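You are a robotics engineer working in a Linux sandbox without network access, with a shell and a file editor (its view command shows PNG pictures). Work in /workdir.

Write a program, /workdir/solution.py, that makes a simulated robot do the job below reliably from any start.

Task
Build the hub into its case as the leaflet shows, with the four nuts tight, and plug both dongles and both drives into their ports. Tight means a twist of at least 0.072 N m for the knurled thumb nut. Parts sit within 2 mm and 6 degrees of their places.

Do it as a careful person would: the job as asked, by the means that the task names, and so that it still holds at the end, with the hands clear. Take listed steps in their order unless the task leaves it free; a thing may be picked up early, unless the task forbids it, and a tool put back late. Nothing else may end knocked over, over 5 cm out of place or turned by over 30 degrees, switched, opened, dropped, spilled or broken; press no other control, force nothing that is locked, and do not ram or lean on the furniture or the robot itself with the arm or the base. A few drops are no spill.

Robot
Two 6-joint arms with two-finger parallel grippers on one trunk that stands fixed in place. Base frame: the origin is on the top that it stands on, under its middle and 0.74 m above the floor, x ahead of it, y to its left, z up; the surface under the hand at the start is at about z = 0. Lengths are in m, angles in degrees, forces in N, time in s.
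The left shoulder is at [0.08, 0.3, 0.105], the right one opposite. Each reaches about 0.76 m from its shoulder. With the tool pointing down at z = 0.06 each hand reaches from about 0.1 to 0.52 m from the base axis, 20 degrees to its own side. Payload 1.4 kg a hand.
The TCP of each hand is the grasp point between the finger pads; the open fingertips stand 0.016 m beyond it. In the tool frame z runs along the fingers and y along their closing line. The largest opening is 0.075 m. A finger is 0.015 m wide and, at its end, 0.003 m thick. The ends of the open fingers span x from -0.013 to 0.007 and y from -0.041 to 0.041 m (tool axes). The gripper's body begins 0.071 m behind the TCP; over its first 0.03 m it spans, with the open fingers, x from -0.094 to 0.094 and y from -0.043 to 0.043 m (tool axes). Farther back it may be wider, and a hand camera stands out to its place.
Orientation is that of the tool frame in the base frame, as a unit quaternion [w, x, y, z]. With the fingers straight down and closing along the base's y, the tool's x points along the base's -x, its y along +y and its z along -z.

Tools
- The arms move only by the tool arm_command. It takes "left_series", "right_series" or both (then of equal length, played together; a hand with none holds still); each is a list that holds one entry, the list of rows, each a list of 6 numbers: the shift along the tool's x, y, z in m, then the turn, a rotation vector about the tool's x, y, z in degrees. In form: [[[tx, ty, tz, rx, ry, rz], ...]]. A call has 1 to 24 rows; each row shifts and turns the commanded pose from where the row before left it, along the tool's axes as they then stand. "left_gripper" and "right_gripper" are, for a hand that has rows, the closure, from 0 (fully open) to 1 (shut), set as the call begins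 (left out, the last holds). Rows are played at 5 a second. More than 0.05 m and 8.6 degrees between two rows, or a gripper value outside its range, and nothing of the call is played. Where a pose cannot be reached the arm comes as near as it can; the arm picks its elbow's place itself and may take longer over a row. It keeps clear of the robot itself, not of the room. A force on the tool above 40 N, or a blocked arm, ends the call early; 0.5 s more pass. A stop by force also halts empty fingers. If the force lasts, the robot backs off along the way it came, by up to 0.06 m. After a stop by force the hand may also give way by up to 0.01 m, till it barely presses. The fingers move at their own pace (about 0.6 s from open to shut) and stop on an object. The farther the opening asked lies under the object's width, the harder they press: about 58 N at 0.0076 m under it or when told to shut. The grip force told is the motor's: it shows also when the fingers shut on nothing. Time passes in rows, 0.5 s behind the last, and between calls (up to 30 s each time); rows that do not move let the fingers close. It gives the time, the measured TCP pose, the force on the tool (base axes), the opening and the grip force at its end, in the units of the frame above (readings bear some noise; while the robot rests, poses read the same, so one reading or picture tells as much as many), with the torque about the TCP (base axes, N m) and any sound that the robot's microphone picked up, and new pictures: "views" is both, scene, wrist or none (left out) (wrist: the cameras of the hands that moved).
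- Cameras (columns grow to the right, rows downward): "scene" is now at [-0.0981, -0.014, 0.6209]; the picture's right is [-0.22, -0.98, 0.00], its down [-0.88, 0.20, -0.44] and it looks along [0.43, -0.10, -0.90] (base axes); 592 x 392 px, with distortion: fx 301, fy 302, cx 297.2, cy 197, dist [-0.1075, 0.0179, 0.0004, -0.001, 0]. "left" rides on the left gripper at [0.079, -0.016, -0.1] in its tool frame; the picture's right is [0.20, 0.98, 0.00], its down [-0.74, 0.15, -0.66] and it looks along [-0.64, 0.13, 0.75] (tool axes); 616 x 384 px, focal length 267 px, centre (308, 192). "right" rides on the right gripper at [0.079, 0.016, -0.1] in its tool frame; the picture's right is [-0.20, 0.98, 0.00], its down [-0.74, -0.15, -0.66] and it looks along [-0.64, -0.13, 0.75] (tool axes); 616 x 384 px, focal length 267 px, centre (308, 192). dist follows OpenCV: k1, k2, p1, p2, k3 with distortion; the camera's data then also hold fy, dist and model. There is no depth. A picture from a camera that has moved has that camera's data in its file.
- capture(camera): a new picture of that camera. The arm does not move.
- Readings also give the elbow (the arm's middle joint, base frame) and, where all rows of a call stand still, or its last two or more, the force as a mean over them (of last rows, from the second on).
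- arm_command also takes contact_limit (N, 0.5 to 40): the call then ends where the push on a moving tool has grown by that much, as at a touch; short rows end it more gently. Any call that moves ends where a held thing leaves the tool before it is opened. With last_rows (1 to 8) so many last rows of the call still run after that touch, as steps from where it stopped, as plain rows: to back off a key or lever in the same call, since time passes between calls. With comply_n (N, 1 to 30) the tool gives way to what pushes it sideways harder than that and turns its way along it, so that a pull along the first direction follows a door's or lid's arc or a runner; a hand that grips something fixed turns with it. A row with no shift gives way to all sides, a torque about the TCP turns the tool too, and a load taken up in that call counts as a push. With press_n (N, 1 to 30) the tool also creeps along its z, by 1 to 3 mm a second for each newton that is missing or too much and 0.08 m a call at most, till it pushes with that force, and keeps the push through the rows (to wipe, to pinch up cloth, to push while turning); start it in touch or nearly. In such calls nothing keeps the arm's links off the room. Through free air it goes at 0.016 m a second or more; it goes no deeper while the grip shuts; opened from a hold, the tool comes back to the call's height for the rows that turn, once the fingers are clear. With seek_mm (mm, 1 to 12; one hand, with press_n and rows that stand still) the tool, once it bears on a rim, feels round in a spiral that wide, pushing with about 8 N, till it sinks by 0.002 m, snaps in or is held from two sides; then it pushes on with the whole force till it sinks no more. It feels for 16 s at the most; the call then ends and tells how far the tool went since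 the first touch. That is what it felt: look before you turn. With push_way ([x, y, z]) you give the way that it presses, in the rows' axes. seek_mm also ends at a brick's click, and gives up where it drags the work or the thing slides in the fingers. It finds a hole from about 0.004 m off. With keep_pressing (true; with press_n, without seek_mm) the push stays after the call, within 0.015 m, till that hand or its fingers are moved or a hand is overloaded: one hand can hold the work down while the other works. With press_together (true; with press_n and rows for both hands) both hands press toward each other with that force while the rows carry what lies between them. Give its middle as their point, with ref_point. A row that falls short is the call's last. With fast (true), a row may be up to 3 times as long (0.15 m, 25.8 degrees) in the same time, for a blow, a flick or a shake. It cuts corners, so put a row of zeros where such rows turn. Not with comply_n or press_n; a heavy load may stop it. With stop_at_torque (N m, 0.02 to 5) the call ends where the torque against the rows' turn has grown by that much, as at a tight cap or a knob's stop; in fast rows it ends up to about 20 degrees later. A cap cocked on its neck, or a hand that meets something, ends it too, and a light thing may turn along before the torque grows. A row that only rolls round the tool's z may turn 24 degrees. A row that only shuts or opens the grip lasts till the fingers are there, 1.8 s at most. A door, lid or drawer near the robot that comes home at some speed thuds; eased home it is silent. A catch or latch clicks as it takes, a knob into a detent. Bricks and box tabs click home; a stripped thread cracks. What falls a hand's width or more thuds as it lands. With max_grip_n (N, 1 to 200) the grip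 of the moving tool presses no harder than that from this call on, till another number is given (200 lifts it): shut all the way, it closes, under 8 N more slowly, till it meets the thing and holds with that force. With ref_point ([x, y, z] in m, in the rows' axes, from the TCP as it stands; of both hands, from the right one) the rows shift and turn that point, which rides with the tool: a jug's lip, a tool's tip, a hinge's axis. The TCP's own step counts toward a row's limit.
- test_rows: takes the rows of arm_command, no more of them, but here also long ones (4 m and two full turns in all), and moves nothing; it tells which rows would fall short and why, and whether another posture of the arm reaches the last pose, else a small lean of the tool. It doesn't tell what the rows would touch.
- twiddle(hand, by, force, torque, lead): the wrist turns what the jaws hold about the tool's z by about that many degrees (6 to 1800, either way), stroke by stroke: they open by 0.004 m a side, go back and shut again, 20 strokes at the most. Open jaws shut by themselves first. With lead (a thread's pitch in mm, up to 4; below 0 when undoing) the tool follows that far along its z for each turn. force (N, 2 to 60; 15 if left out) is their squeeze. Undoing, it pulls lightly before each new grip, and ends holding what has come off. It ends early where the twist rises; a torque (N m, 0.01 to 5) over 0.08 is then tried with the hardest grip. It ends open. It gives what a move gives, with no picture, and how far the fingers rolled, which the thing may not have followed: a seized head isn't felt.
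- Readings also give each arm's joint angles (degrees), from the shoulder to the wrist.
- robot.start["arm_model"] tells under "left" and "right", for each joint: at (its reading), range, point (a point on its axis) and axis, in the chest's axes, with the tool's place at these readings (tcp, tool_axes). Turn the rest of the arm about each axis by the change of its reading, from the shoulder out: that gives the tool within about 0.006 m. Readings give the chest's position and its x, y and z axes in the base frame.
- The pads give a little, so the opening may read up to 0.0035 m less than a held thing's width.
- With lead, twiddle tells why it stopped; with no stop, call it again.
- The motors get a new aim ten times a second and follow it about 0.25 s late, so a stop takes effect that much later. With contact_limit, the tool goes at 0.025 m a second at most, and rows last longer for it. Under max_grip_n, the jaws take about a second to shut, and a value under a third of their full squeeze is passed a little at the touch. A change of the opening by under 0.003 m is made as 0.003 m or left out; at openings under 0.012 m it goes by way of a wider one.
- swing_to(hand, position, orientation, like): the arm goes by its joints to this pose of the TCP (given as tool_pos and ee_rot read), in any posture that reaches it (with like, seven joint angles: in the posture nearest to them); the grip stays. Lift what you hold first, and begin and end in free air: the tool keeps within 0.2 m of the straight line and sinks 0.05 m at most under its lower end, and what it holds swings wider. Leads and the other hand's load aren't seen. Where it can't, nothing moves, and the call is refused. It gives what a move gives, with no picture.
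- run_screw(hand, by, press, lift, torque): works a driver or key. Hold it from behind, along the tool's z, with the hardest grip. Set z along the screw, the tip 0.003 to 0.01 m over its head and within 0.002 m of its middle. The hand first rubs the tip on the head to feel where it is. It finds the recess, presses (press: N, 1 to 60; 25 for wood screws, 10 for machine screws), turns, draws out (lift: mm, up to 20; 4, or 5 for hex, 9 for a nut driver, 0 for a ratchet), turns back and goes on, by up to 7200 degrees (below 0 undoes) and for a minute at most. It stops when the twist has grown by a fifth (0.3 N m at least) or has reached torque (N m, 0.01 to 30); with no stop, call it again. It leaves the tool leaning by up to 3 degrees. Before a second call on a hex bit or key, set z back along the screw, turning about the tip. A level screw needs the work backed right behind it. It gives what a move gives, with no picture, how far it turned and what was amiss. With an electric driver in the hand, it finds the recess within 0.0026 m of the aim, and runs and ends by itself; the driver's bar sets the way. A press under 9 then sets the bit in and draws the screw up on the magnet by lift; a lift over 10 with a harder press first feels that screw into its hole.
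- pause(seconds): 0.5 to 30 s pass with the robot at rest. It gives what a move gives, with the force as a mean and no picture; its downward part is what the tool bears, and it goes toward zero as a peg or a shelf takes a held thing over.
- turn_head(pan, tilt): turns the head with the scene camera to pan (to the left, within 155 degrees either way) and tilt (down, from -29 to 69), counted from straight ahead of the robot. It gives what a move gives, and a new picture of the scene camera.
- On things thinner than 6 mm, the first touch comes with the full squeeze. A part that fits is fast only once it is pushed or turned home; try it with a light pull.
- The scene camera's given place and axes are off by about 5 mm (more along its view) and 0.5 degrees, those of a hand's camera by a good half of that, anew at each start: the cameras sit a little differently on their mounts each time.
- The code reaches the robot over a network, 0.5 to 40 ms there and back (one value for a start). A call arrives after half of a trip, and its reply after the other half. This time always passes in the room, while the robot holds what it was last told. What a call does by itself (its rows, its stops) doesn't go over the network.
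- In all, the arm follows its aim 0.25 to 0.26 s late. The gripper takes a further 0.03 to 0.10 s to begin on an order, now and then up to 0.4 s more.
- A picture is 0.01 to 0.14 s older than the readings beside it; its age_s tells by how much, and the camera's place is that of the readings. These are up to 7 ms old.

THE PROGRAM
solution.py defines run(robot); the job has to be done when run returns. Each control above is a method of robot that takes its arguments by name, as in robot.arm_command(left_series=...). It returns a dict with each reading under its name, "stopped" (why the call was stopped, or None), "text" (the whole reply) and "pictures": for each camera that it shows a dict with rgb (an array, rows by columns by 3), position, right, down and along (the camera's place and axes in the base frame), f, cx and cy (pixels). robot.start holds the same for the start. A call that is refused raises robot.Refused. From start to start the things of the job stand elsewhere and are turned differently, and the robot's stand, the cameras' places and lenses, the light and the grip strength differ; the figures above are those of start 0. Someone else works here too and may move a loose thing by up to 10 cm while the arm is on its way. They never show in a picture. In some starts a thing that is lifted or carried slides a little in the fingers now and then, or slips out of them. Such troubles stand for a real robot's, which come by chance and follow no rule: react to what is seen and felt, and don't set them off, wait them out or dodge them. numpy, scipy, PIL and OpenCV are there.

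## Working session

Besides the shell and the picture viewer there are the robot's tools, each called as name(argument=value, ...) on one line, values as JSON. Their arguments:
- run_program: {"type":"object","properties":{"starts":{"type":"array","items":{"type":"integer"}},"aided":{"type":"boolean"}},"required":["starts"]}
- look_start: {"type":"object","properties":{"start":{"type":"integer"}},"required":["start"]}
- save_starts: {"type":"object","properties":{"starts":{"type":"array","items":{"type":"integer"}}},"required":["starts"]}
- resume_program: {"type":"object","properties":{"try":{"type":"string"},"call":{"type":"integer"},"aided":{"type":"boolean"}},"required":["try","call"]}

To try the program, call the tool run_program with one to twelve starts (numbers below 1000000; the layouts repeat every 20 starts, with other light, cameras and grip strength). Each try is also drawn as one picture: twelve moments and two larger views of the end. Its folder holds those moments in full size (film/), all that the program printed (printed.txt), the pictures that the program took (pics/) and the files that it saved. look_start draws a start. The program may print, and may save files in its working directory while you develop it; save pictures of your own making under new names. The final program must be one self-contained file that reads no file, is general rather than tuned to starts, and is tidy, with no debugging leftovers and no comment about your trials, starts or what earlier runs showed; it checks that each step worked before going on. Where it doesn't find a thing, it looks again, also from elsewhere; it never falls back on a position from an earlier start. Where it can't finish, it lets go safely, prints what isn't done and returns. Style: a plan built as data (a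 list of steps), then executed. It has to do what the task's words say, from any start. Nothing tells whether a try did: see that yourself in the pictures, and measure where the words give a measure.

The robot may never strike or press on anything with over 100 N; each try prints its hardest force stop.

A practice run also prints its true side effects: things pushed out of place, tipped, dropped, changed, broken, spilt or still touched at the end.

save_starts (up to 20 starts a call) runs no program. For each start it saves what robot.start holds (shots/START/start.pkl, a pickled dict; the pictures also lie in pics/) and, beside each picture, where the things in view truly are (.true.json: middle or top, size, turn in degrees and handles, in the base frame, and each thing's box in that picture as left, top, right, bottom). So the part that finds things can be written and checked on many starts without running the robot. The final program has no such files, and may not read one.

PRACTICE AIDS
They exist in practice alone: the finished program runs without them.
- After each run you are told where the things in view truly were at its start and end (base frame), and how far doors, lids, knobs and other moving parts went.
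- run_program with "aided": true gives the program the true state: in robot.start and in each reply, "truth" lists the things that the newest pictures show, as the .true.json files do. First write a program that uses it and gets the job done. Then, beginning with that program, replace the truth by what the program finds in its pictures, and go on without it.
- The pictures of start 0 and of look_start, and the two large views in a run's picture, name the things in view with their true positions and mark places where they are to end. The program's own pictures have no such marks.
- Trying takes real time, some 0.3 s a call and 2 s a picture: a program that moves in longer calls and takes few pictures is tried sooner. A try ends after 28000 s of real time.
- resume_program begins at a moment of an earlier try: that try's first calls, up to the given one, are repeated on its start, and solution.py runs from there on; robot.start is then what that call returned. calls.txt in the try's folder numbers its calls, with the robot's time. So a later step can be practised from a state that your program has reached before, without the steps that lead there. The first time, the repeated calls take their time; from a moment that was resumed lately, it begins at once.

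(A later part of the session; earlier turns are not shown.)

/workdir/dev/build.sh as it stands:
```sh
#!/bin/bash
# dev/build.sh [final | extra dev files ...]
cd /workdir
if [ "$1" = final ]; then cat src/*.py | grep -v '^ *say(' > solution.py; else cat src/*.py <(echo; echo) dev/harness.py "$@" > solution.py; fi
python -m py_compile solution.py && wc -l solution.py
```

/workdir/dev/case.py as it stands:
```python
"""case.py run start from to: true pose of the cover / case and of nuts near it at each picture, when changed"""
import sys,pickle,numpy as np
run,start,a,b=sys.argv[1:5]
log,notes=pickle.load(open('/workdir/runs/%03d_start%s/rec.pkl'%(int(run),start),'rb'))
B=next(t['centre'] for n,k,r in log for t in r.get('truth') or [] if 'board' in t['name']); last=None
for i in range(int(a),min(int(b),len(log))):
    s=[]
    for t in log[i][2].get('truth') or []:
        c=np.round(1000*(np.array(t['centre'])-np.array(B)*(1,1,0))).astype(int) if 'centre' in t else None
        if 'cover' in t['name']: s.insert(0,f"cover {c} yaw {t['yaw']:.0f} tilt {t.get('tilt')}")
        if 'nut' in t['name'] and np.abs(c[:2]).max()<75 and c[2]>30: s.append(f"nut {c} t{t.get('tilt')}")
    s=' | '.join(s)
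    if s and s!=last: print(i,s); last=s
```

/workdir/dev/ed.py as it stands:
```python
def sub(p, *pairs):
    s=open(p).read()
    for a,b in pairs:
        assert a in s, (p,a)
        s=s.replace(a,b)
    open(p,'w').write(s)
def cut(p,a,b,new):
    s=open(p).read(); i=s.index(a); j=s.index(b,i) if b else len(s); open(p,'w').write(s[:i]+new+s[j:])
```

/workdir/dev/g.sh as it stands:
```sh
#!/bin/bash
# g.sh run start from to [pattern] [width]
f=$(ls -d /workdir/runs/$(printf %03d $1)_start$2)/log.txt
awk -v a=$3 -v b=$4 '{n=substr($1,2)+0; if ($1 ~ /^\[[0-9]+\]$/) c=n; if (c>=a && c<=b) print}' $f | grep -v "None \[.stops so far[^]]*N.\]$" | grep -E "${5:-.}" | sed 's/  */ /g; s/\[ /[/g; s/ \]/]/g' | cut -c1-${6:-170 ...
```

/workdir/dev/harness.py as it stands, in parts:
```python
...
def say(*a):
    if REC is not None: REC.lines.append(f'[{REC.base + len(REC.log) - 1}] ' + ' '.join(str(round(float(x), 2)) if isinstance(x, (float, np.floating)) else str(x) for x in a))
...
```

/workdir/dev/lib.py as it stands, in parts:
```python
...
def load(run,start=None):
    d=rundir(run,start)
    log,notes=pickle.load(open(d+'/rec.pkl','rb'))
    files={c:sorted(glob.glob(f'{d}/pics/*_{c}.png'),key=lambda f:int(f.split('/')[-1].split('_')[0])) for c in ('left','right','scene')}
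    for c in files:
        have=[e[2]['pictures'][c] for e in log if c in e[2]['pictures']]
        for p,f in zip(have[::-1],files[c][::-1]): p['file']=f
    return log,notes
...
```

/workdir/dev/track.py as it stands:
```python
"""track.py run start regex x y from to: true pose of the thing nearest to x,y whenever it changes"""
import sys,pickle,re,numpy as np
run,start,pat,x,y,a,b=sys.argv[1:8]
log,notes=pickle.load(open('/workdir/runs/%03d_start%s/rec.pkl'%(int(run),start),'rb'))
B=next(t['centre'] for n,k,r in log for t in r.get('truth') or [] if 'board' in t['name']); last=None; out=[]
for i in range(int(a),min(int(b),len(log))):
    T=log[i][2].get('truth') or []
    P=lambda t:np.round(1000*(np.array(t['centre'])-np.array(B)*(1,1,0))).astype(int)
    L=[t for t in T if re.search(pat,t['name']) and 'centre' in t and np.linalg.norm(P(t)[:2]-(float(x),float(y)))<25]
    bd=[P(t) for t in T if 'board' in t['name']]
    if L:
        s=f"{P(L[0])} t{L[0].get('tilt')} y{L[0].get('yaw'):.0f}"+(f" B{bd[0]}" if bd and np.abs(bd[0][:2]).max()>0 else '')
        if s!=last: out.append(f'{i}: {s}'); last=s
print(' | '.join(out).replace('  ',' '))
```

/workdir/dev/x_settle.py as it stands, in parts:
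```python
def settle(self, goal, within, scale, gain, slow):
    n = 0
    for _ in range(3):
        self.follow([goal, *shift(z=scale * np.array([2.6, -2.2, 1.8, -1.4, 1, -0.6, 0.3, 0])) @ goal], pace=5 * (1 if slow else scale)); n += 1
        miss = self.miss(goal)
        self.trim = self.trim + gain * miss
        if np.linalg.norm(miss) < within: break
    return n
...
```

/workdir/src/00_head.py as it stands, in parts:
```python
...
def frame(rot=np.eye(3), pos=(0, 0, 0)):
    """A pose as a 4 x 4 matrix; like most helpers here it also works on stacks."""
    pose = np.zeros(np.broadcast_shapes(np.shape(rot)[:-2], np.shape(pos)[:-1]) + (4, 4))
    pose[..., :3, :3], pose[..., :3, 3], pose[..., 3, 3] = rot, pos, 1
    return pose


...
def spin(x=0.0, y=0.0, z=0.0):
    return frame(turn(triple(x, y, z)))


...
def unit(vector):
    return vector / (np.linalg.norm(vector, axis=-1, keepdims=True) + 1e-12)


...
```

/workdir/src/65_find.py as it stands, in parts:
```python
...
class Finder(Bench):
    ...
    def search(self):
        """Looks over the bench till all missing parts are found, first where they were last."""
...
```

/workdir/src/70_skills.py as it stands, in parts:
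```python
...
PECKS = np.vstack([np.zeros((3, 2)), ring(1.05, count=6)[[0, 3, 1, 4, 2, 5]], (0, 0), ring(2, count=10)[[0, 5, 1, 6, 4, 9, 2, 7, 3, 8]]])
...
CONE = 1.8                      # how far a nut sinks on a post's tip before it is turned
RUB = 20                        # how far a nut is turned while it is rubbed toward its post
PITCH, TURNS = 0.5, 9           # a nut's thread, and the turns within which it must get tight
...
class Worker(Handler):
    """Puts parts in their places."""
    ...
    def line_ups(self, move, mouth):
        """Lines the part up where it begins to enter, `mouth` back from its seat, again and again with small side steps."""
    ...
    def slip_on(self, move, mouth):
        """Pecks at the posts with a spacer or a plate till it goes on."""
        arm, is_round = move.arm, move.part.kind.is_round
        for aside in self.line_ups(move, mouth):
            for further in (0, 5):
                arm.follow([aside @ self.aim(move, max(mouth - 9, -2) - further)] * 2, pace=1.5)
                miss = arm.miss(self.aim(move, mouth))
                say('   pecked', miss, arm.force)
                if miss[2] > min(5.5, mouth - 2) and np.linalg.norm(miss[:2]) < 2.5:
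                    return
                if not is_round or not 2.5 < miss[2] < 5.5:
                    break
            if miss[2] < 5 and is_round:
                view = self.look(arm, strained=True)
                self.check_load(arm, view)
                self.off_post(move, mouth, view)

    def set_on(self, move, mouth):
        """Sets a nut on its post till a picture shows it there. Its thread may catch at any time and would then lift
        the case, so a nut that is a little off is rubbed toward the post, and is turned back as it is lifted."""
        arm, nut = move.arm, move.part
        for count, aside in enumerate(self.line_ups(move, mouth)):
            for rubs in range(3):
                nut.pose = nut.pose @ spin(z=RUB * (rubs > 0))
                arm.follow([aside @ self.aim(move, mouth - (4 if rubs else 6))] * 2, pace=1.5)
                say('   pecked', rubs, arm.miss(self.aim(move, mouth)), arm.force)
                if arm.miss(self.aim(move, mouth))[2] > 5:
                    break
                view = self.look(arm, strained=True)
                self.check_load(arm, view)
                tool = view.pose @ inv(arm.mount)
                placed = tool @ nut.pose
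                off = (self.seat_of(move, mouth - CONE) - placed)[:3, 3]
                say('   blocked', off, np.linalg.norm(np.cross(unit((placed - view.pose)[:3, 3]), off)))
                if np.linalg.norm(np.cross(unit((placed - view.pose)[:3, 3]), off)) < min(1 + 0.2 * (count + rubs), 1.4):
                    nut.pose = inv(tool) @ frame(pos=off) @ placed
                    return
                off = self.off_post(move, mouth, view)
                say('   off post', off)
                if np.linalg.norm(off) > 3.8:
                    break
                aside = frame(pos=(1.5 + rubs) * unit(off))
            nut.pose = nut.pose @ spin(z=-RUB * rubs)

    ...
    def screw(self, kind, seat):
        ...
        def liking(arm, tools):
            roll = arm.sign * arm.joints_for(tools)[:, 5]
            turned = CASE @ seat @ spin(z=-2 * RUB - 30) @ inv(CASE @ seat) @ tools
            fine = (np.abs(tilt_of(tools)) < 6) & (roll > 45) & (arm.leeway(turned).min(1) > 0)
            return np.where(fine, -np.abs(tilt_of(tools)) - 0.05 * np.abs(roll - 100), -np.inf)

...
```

```bash
cd /workdir; dev/g.sh 44 200 382 430 'RES|pecked|blocked|off post|sits|approached|look|load' 170; python dev/case.py 44 200 0 50; python dev/track.py 44 200 nut -33 -23 0 50
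```

```text
[385] look left note 0 placed share 0.89 n 355 [-0.24 0.01 -0.23 0.08 0.08 -0.03] [0. 0. 0. 0. 0. 0.]
[393] look left note 3 placed share 0.79 n 411 [-0.51 0.57 -0.06 0.22 0.06 -0.03] [0. 0. 0. 0. 0. 0.]
[393] load note 4 share 0.65 n 51 [0.49 0.03 13.37] [-0.68 0.03 0.02 0. 0.18 0.]
[393] sits [0.49 0.03 0.17] miss [0.25 -1.05 -0.05] reach 369.94
[394] RES trial 0 [2.3 0.]
[397] look left note 5 placed share 0.83 n 836 [-0.01 0.04 0. -0.15 -0. -0.03] [0.5 -0.1 0. 0. 0. -0.02]
[397] load note 6 share 0.54 n 49 [0.57 -0. 13.35] [-0.09 0.01 0.02 -0.05 -0.08 0.]
[404] approached [0.38 0.77 0.11] trim [-0.73 -0.61 -1.22]
[405] pecked 0 [2.36 1.9 0.22] [2. -2. 4.9]
[406] look left note 7 placed share 0.81 n 818 [0.14 -0.1 -0.31 -0.11 -0.05 -0.01] [0.42 -0.15 0. 0. 0. -0.06]
[406] load note 8 share 0.46 n 51 [0.55 -0.03 13.28] [0. -0.03 0.07 -0.02 -0.04 -0.]
[406] blocked [2.3 1.9 -1.96] 1.36
[406] load note 9 share 0.43 n 48 [0.27 -0.02 13.71] [0.25 -0.14 0.03 -0.03 -0.05 0.]
[406] off post [2.06 1.76 -0.]
[407] pecked 1 [0.98 0.06 1.57] [-0.9 1.6 0.9]
[408] look left note 10 placed share 0.84 n 745 [0.05 0.19 -0.65 0.12 -0.01 -0.07] [0.42 0.27 0. 0. 0. 0.58]
[408] load note 11 share 0.63 n 46 [-0.48 -0.04 13.14] [0.47 -0.58 0.57 0.1 0.08 -0.]
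[408] blocked [0.97 0.25 -1.27] 0.17
[408] RES on 20.0 [0.4 0.4 63.] 0 case [311. 45. 43.] 0
[410] look left note 12 placed share 0.8 n 457 [-0.53 -0.03 0.57 -0.1 0.03 -0.08] [0.19 0.43 0. 0. 0. 0.88]
[410] RES off [0.4 -0.6 64.] 0 case [311. 45. 43.] 0
[410] RES trial 1 [-2.06 1.89]
[413] look left note 13 placed share 0.72 n 767 [0.04 0.06 -0.13 0.09 0.16 0.04] [-0.22 0.12 0. 0. 0. -0.07]
[413] load note 14 share 0.58 n 45 [-2.39 0.02 13.73] [0.76 -0.46 0.67 0.03 0.05 0.]
[420] approached [2.45 0.74 -1.49] trim [8.81 0.59 -4.52]
[421] pecked 0 [3.02 -2.32 -2.22] [-0.3 -1.3 6.]
[422] look left note 15 placed share 0.78 n 792 [0.15 -0.04 -1.83 0.33 -0.07 0.18] [-0.7 -0.45 0. 0. 0. -3.67]
[422] load note 16 share 0.67 n 46 [-2.52 -0.02 13.6] [0.09 -0.11 0.12 -0.01 -0.02 -0.]
[422] blocked [2.3 -0.21 -5.03] 2.2
[422] load note 17 share 0.4 n 45 [-4.49 0. 17.02] [1.59 -0.88 0.11 0.08 0.14 0.]
[422] off post [0.73 -1.13 -0.]
[423] pecked 1 [-1.14 -0.99 0.81] [-1.3 0.8 2.7]
[424] look left note 18 placed share 0.8 n 748 [0.48 -0.04 -1.53 0.34 -0.2 0.04] [-0.35 -0.23 0. 0. 0. -2.63]
[424] load note 19 share 0.63 n 46 [-3.02 0.07 14.1] [-0.9 1.17 2.91 -2.96 -2.49 -0.]
[424] blocked [2.64 -0.65 -4.51] 1.51
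[424] load note 20 share 0.42 n 42 [-5.42 0.18 16.96] [1.51 -1.69 0.01 -0.03 -0.02 0.]
[424] off post [0.39 -0.99 -0.]
[425] pecked 2 [-0.64 -0.01 1.41] [-8.11 8.09 -0.7]
[426] look left note 21 placed share 0.82 n 784 [0.23 0.36 -1.56 0.27 -0.21 -0.13] [-0.19 -0.96 0. 0. 0. -3.07]
[426] load note 22 share 0.53 n 44 [-5.15 0.22 17.04] [-0.06 0.27 -0.06 -0.3 -0.11 -0.]
[426] blocked [0.86 -0.37 -1.35] 0.37
 say('RES on', turned, *_truth(self, move))
0 cover [-10   0  55] yaw -90 tilt 0
13 cover [-10   0  55] yaw -90 tilt 0 | nut [-32 -21  74] t0
14 cover [-10   0  55] yaw -90 tilt 0 | nut [-33 -22  71] t0
16 cover [-10   0  55] yaw -90 tilt 0 | nut [-34 -23  68] t0
17 cover [-10   0  55] yaw -90 tilt 0 | nut [-34 -24  69] t0
18 cover [-10   0  55] yaw -90 tilt 0 | nut [-35 -24  67] t0
19 cover [-10   0  55] yaw -90 tilt 0 | nut [-35 -25  68] t0
21 cover [-10   0  55] yaw -90 tilt 0 | nut [-36 -24  66] t1
22 cover [-10   0  55] yaw -90 tilt 0 | nut [-35 -25  67] t0
23 cover [-10   0  55] yaw -90 tilt 0 | nut [-35 -25  64] t0
25 cover [-10   0  55] yaw -89 tilt 0 | nut [-33 -23  63] t0
27 cover [-10   0  55] yaw -88 tilt 1 | nut [-33 -24  64] t0
29 cover [-9 -2 60] yaw -96 tilt 8 | nut [-34 -21  73] t8
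30 cover [-11  -1  59] yaw -97 tilt 5 | nut [-37 -21  70] t5
32 cover [-12  -2  59] yaw -97 tilt 5 | nut [-37 -21  70] t4
33 cover [-12  -2  59] yaw -97 tilt 4 | nut [-38 -21  69] t4
34 cover [-11  -2  59] yaw -97 tilt 5 | nut [-37 -21  70] t4
35 cover [-11  -2  59] yaw -96 tilt 5 | nut [-36 -22  71] t5
36 cover [-11  -2  59] yaw -96 tilt 5 | nut [-36 -22  70] t5
37 cover [-11  -2  59] yaw -95 tilt 5 | nut [-36 -22  70] t5
39 cover [-12  -2  58] yaw -95 tilt 4 | nut [-38 -22  68] t4
41 cover [-12  -2  58] yaw -95 tilt 4 | nut [-37 -22  68] t4
43 cover [-12  -2  58] yaw -95 tilt 3 | nut [-37 -23  68] t3
13: [-32 -21 74] t0 y35 | 14: [-33 -22 71] t0 y35 | 16: [-34 -23 68] t0 y35 | 17: [-34 -24 69] t0 y35 | 18: [-35 -24 67] t0 y35 | 19: [-35 -25 68] t0 y35 | 21: [-36 -24 66] t1 y35 | 22: [-35 -25 67] t0 y35 | 23: [-35 -25 64] t0 y36 | 25: [-33 -23 63] t0 y31 | 27: [-33 -24 64] t0 y41 | 29: [-34 -21 73] t8 y11 | 30: [-37 -21 70] t5 y9 | 32: [-37 -21 70] t4 y8 | 33: [-38 -21 69] t4 y7 | 34: [-37 -21 70] t4 y7 | 35: [-36 -22 71] t5 y7 | 36: [-36 -22 70] t5 y7 | 39: [-38 -22 68] t4 y6 | 41: [-37 -22 68] t4 y-16 | 43: [-37 -23 68] t3 y-35
```

```bash
cd /workdir; python - <<'E'
import pickle,numpy as np
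log,notes=pickle.load(open('/workdir/runs/044_start200/rec.pkl','rb'))
for i in range(21,34):
    n,k,r=log[i]
    nut=[(t['yaw'],t['centre'][2]) for t in r.get('truth') or [] if 'nut' in t['name'] and t['centre'][2]>0.05]
    rows=np.array(k['left_series'][0]) if 'left_series' in k else np.zeros((0,6))
    print(i,n,r.get('left_joint angles'),r.get('left_wrist_torque'),r.get('left_finger_force'),r.get('left_grip_width'),len(rows),rows[:,5].sum().round(1),nut,r.get('heard',''))
E
```

```text
21 arm_command [45.7, 20.9, 0.0, 89.4, 67.4, 89.6, 72.6] [0.02, -0.01, 0.0] 36.6 0.0108 7 0.1 [(35.0, 0.066)] 
22 arm_command [45.8, 20.9, 0.0, 89.1, 67.4, 89.6, 72.6] [0.01, -0.01, -0.03] 36.6 0.0108 8 -0.1 [(35.0, 0.067)] 
23 arm_command [45.7, 20.6, 0.0, 90.2, 66.2, 89.6, 72.6] [0.16, 0.04, 0.01] 36.4 0.0108 8 0.0 [(36.0, 0.064)] 
24 capture None None None None 0 0.0 [(36.0, 0.064)] 
25 arm_command [46.1, 23.8, 0.0, 86.1, 67.4, 88.9, 53.4] [-0.07, 0.0, 0.06] 28.9 0.0103 4 20.1 [(31.0, 0.063)] 
26 capture None None None None 0 0.0 [(31.0, 0.063)] 
27 arm_command [45.6, 17.3, 0.0, 94.6, 65.8, 89.6, 97.6] [-0.03, -0.03, 0.0] 30.8 0.0106 7 -45.6 [(41.0, 0.064)] 
28 capture None None None None 0 0.0 [(41.0, 0.064)] 
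29 arm_command [45.7, 20.5, 0.0, 88.3, 69.2, 89.6, 73.6] [0.07, -0.01, 0.0] 28.4 0.0103 9 24.5 [(11.0, 0.073)] 
30 arm_command [45.6, 20.5, 0.0, 89.1, 68.7, 89.2, 73.6] [0.0, 0.0, 0.04] 28.6 0.0103 2 0.1 [(9.0, 0.07)] 
31 capture None None None None 0 0.0 [(9.0, 0.07)] 
32 arm_command [45.5, 20.4, 0.0, 89.4, 68.3, 89.0, 72.3] [0.05, 0.03, 0.06] 28.6 0.0103 7 0.9 [(8.0, 0.07)] 
33 arm_command [45.3, 20.5, 0.0, 89.4, 68.2, 88.7, 71.8] [0.11, -0.02, 0.02] 29.1 0.0103 6 0.0 [(7.0, 0.069)] 
```

```bash
cd /workdir; cat > /tmp/a.py <<'E'
import pickle,numpy as np,sys,re
for s in (200,202,204):
    log,notes=pickle.load(open(f'/workdir/runs/042_start{s}/rec.pkl','rb'))
    L=open(f'/workdir/runs/042_start{s}/log.txt').read().split('\n')
    calls=[int(re.match(r'\[(\d+)',l).group(1)) for l in L if 'blocked' in l and int(re.match(r'\[(\d+)',l).group(1))>370][:1]
    for c in calls:
        out=[]
        for i in range(c-1,c+22):
            n,k,r=log[i]
            if n=='capture': continue
            side='left' if 'left_series' in k else 'right'
            nut=[(t['yaw'],round(1000*t['centre'][2])) for t in r.get('truth') or [] if 'nut' in t['name'] and t['centre'][2]>0.05]
            out.append(f"{r[side+'_joint angles'][6]:.0f}/{nut[0] if nut else ''}w{1000*r[side+'_grip_width']:.1f}")
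        print(s,c,' '.join(out).replace('.0,',','))
E
python /tmp/a.py
```

```text
200 401 102/(81, 63)w10.3 73/(52, 63)w10.3 45/(23, 63)w10.2 18/(-7, 63)w10.2 -9/(-37, 63)w10.2 -36/(-67, 63)w10.2 -64/(-97, 63)w10.2 -93/(-127, 63)w10.2 -94/(-127, 63)w18.2 65/(-127, 63)w18.2 102/(-127, 63)w18.2 102/(-127, 63)w18.2 102/(-127, 63)w18.2 102/(-127, 63)w18.2 102/(-127, 63)w18.2 102/(-127, 63)w18.2 102/(-127, 63)w18.2 102/(-127, 63)w10.7 73/(-156, 63)w10.7 44/(173, 63)w10.7 17/(144, 63)w10.7
202 371 -50/w6.3 -50/w6.3 -50/w6.3 -50/w6.3 -50/w6.3 -50/w6.3 -50/w6.3 -50/w14.1 -50/w14.1 -50/w14.1 -51/w14.1 18/w66.0 19/w66.0 19/w66.0 19/w57.3 19/w57.3 19/w57.3 38/w57.3
204 409 98/(-71, 63)w10.9 69/(-99, 63)w10.9 41/(-129, 63)w10.9 13/(-158, 63)w10.9 -14/(173, 63)w10.9 -42/(144, 63)w10.9 -70/(116, 63)w10.9 -100/(96, 63)w10.5 -100/(96, 63)w18.4 61/(96, 63)w18.4 98/(96, 63)w18.4 98/(96, 63)w18.4 98/(96, 63)w18.4 98/(96, 63)w18.4 98/(96, 63)w18.4 97/(96, 63)w18.4 97/(96, 63)w18.4 97/(96, 63)w18.4 97/(95, 63)w10.5 68/(66, 64)w10.5 39/(35, 63)w10.5
```

```bash
cd /workdir; cat dev/onpost.py | head -30; cat > /tmp/a.py <<'E'
import re,glob,numpy as np
rows=[]
for d in sorted(glob.glob('/workdir/runs/04[012]_start*')):
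    L=open(d+'/log.txt').read().split('\n'); step=0
    for i,l in enumerate(L):
        m=re.search(r'STEP (\d+)',l)
        if m: step=int(m.group(1))
        m=re.search(r'blocked \[(.*?)\] \[(.*?)\]',l)
        if m and 10<=step<14:
            off=np.array(m.group(1).split(),float); p=np.linalg.norm(np.array(m.group(2).split(),float))
            nxt=next((x for x in L[i+1:] if re.search('peck |tight|RETRY',x)),'')
            rows.append((p,off[2],np.linalg.norm(off[:2]),'peck' in nxt,'RETRY' in nxt and 'fallen' in nxt,d[-8:],l[:7]))
A=np.array([r[:5] for r in rows],float); ok=(A[:,3]==0)&(A[:,4]==0)
print(len(A),ok.sum(),'perp',np.percentile(A[ok,0],[50,90,99]),'z',np.percentile(A[ok,1],[0,1,5,25,50,75,95,100]),'xy',np.percentile(A[ok,2],[50,90,99]))
for r in rows:
    if r[3] or r[4]: print(np.round(r[:3],2),r[3:])
E
python /tmp/a.py
```

```text
import pickle, glob, re, sys, numpy as np
np.set_printoptions(precision=2,suppress=True,linewidth=200)
rows=[]
vec=lambda l:[np.array([float(x) for x in m.split()]) for m in re.findall(r'\[([^\]]*)\]',l)[1:]]
for d in sorted(sum((glob.glob(f'/workdir/runs/{int(r):03d}_start*') for r in sys.argv[1:]),[])):
    try: log,notes=pickle.load(open(d+'/rec.pkl','rb'))
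    except Exception: continue
    if not log[0][2].get('truth'): continue
    B=next(t['centre'] for n,k,r in log for t in r.get('truth') or [] if 'board' in t['name'])
    step=None
    for l in open(d+'/log.txt'):
        if ' STEP ' in l: step=l.split()[4]; seat=vec(l)[0]+(-10,0,0); k=0
        if step!='nut': continue
        if ' pecked ' in l: miss=vec(l)
        if 'look ' in l and 'note' in l: lk=l
        if ' load ' in l: ld=l
        if ' blocked ' in l:
            c=int(l[1:l.index(']')]); off,cr=vec(l)
            if c>=len(log): continue
            T=log[c][2].get('truth') or []; P=lambda t:1000*(np.array(t['centre'])-np.array(B)*(1,1,0))
            N=[P(t) for t in T if 'nut' in t['name']]; C=[P(t) for t in T if 'cover' in t['name']]
            if not N or not C or abs(C[0][2]-55)>0.6: continue
            n=min(N,key=lambda p:np.linalg.norm(p[:2]-seat[:2])); k+=1
            rows.append((d[14:],c,k,round(n[2]),np.linalg.norm(cr),off,cr,miss[0],miss[1],int(re.search(r'note (\d+)',ld).group(1)),float(re.search(r'share ([\d.]+)',ld).group(1))))
pickle.dump(rows,open('/tmp/onpost.pkl','wb'))
for z in sorted({r[3] for r in rows}):
    R=[r for r in rows if r[3]==z]; print('z',z,'n',len(R),'cross',np.quantile([r[4] for r in R],[0,.1,.5,.9,.97,1]),'missz',np.quantile([r[7][2] for r in R],[0,.1,.5,.9,1]))
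for r in rows:
    if (r[3]<=63 and r[4]>0.42 and '041_start62' not in r[0]) or r[3]>63: print(r[0],r[1],r[2],'z',r[3],'%.2f'%r[4],r[5],r[7],r[10])
174 94 perp [0.26943978 0.57307803 2.77501545] z [-1.89   -1.7691 -1.55   -1.195  -0.945  -0.675  -0.193   2.28  ] xy [0.51954529 1.10273473 2.35976387]
[ 0.65 -1.29  0.4 ] (True, False, '_start62', '[717]  ')
[ 0.59 -1.51  0.48] (True, False, '_start62', '[724]  ')
[ 0.61 -1.5   0.48] (True, False, '_start62', '[732]  ')
[ 0.6  -1.54  0.57] (True, False, '_start62', '[740]  ')
[ 0.59 -1.58  0.7 ] (True, False, '_start62', '[748]  ')
[ 0.59 -1.63  0.72] (True, False, '_start62', '[754]  ')
[1.72 1.74 0.92] (True, False, '_start62', '[934]  ')
[3.02 2.49 1.98] (True, False, '_start62', '[949]  ')
[1.95 2.   2.32] (True, False, '_start62', '[962]  ')
[3.24 2.24 2.41] (True, False, '_start62', '[970]  ')
[1.1  2.15 0.22] (True, False, '_start62', '[1018] ')
[1.39 2.44 1.16] (True, False, '_start62', '[1087] ')
[0.18 2.02 1.48] (False, True, '_start62', '[1102] ')
[ 3.42 -5.19  1.82] (True, False, '_start63', '[1049] ')
[ 0.1  -1.    0.85] (False, True, '_start63', '[1057] ')
[ 1.04 -3.46  1.31] (True, False, '_start63', '[1193] ')
[ 2.05 -4.19  1.13] (True, False, '_start63', '[1201] ')
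[ 3.02 -3.8   1.31] (True, False, '_start63', '[1209] ')
[ 1.92 -4.26  0.93] (True, False, '_start63', '[1217] ')
[ 1.03 -1.55  0.57] (True, False, '_start63', '[1225] ')
[ 2.82 -0.99  2.82] (True, False, '_start63', '[1233] ')
[ 1.7  -2.71  0.38] (True, False, '_start63', '[1271] ')
[ 1.16 -2.24  0.19] (True, False, '_start63', '[1279] ')
[ 1.25 -1.23  0.68] (True, False, '_start63', '[1287] ')
[ 0.23 -2.04  1.28] (False, True, '_start63', '[1293] ')
[ 1.95 -2.64  0.64] (True, False, '_start63', '[1376] ')
[ 0.85 -2.27  0.85] (True, False, '_start63', '[1383] ')
[ 1.28 -1.85  1.29] (True, False, '_start63', '[1390] ')
[ 2.28 -1.48  3.  ] (True, False, '_start63', '[1398] ')
[ 2.1  -1.7   1.47] (True, False, '_start63', '[1406] ')
[ 2.   -1.48  2.36] (True, False, '_start63', '[1414] ')
[ 1.27 -3.37  0.85] (True, False, '_start63', '[1450] ')
[ 1.89 -1.98  1.13] (True, False, '_start63', '[1458] ')
[ 1.48 -1.81  1.  ] (True, False, '_start63', '[1466] ')
[ 0.74 -1.48  0.13] (True, False, '_start63', '[1471] ')
[ 2.02 -1.88  1.21] (True, False, '_start63', '[1477] ')
[ 1.03 -1.77  1.47] (True, False, '_start63', '[1483] ')
[ 3.11 -4.16  0.86] (True, False, '_start63', '[1525] ')
[ 1.91 -2.44  0.58] (True, False, '_start63', '[1531] ')
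[ 1.16 -1.6   0.22] (True, False, '_start63', '[1539] ')
[ 0.9  -0.74  0.64] (True, False, '_start65', '[433]  ')
[ 3.76 -6.99  0.18] (True, False, '_start67', '[668]  ')
[ 0.86 -1.51  0.26] (True, False, '_start67', '[673]  ')
[ 0.93 -1.29  0.3 ] (True, False, '_start67', '[681]  ')
[ 0.77 -1.62  1.9 ] (True, False, '_start67', '[689]  ')
[ 1.61 -1.46  0.99] (True, False, '_start67', '[695]  ')
[ 1.08 -1.46  1.76] (True, False, '_start67', '[703]  ')
[10.91 -7.34  8.51] (True, False, '_start67', '[804]  ')
[11.05 -5.29  9.71] (True, False, '_start67', '[812]  ')
[11.38 -4.59 10.43] (True, False, '_start67', '[820]  ')
[10.4  -5.79  9.37] (True, False, '_start67', '[828]  ')
[27.32  1.18 30.15] (True, False, '_start67', '[836]  ')
[22.52 -2.7  25.89] (True, False, '_start67', '[844]  ')
[ 2.14 -3.51  1.12] (True, False, '_start67', '[981]  ')
[ 0.89 -1.79  1.47] (True, False, '_start67', '[989]  ')
[ 2.37 -1.65  2.16] (True, False, '_start67', '[997]  ')
[ 1.54 -1.76  2.35] (True, False, '_start67', '[1005] ')
[ 1.02 -1.59  0.18] (True, False, '_start67', '[1013] ')
[ 1.93 -1.66  2.3 ] (True, False, '_start67', '[1018] ')
[ 0.72 -0.84  1.41] (True, False, '_start71', '[418]  ')
[ 3.32 -2.24  2.48] (True, False, '_start71', '[426]  ')
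[ 2.16 -1.34  1.7 ] (True, False, '_start71', '[434]  ')
[ 1.89 -2.35  0.83] (True, False, 'start201', '[1025] ')
[ 0.71 -1.38  1.58] (False, True, 'start201', '[1033] ')
[ 2.2  -2.78  1.03] (True, False, 'start202', '[885]  ')
[ 2.09 -2.24  1.01] (True, False, 'start211', '[422]  ')
[ 1.7  -5.01  1.25] (True, False, 'start211', '[428]  ')
[ 6.5  -4.3   4.98] (True, False, 'start211', '[436]  ')
[ 2.26 -3.79  0.77] (True, False, 'start211', '[444]  ')
[ 4.16 -3.31  2.98] (True, False, 'start211', '[452]  ')
[ 2.74 -1.49  2.82] (True, False, 'start211', '[457]  ')
[1.39 2.51 0.14] (True, False, 'start211', '[501]  ')
[1.76 3.04 0.28] (True, False, 'start211', '[508]  ')
[0.26 2.38 1.49] (False, True, 'start211', '[520]  ')
[1.92 2.64 0.5 ] (True, False, 'start211', '[670]  ')
[1.25 2.77 1.03] (False, True, 'start211', '[690]  ')
[1.26 2.49 0.31] (True, False, 'start211', '[955]  ')
[1.45 1.73 1.28] (True, False, 'start211', '[968]  ')
[2.04 2.57 0.93] (True, False, 'start211', '[986]  ')
[1.32 2.7  1.05] (False, True, 'start211', '[994]  ')
```

```bash
cd /workdir; cat > /tmp/e.py <<'E'
exec(open('/workdir/dev/ed.py').read())
sub('src/70_skills.py',
 ('''        """Sets a nut on its post till a picture shows it there. Its thread may catch at any time and would then lift
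        the case, so a nut that is a little off is rubbed toward the post, and is turned back as it is lifted."""
''','''        """Sets a nut on its post till a picture shows it there. One that is a little off is rubbed toward the post
        rather than lifted, since its thread may catch at any time and would take the case along."""
'''),
 ("""        for count, aside in enumerate(self.line_ups(move, mouth)):
            for rubs in range(3):
""","""        for aside in self.line_ups(move, mouth):
            for rubs, within in enumerate((0.9, 1.0, 1.1, 1.5)):
"""),
 ("< min(1 + 0.2 * (count + rubs), 1.4):","< within:"),
 ("aside = frame(pos=(1.5 + rubs) * unit(off))","aside = frame(pos=(1.5 + 0.6 * rubs) * unit(off))"),
 ("RUB = 20 ","RUB = 15 "),("spin(z=-2 * RUB - 30)","spin(z=-3 * RUB - 30)"))
E
python /tmp/e.py; cat > dev/x_off.py <<'E'
_set_on = Worker.set_on
_OFF = dict(n=0)
def set_on(self, move, mouth):
    dice = np.random.default_rng(int(abs(self.arms[0].base[0, 3]) * 1e4) + _OFF['n']); _OFF['n'] += 1
    if _OFF['n'] in (3, 4):
        a = dice.uniform(0, 6.28); PECKS[0] = dice.uniform(1.8, 2.6) * np.array([np.cos(a), np.sin(a)]); say('INJECT', PECKS[0])
    try: _set_on(self, move, mouth)
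    finally: PECKS[0] = 0
Worker.set_on = set_on
E
dev/build.sh dev/x_off.py
```

```text
1945 solution.py
```

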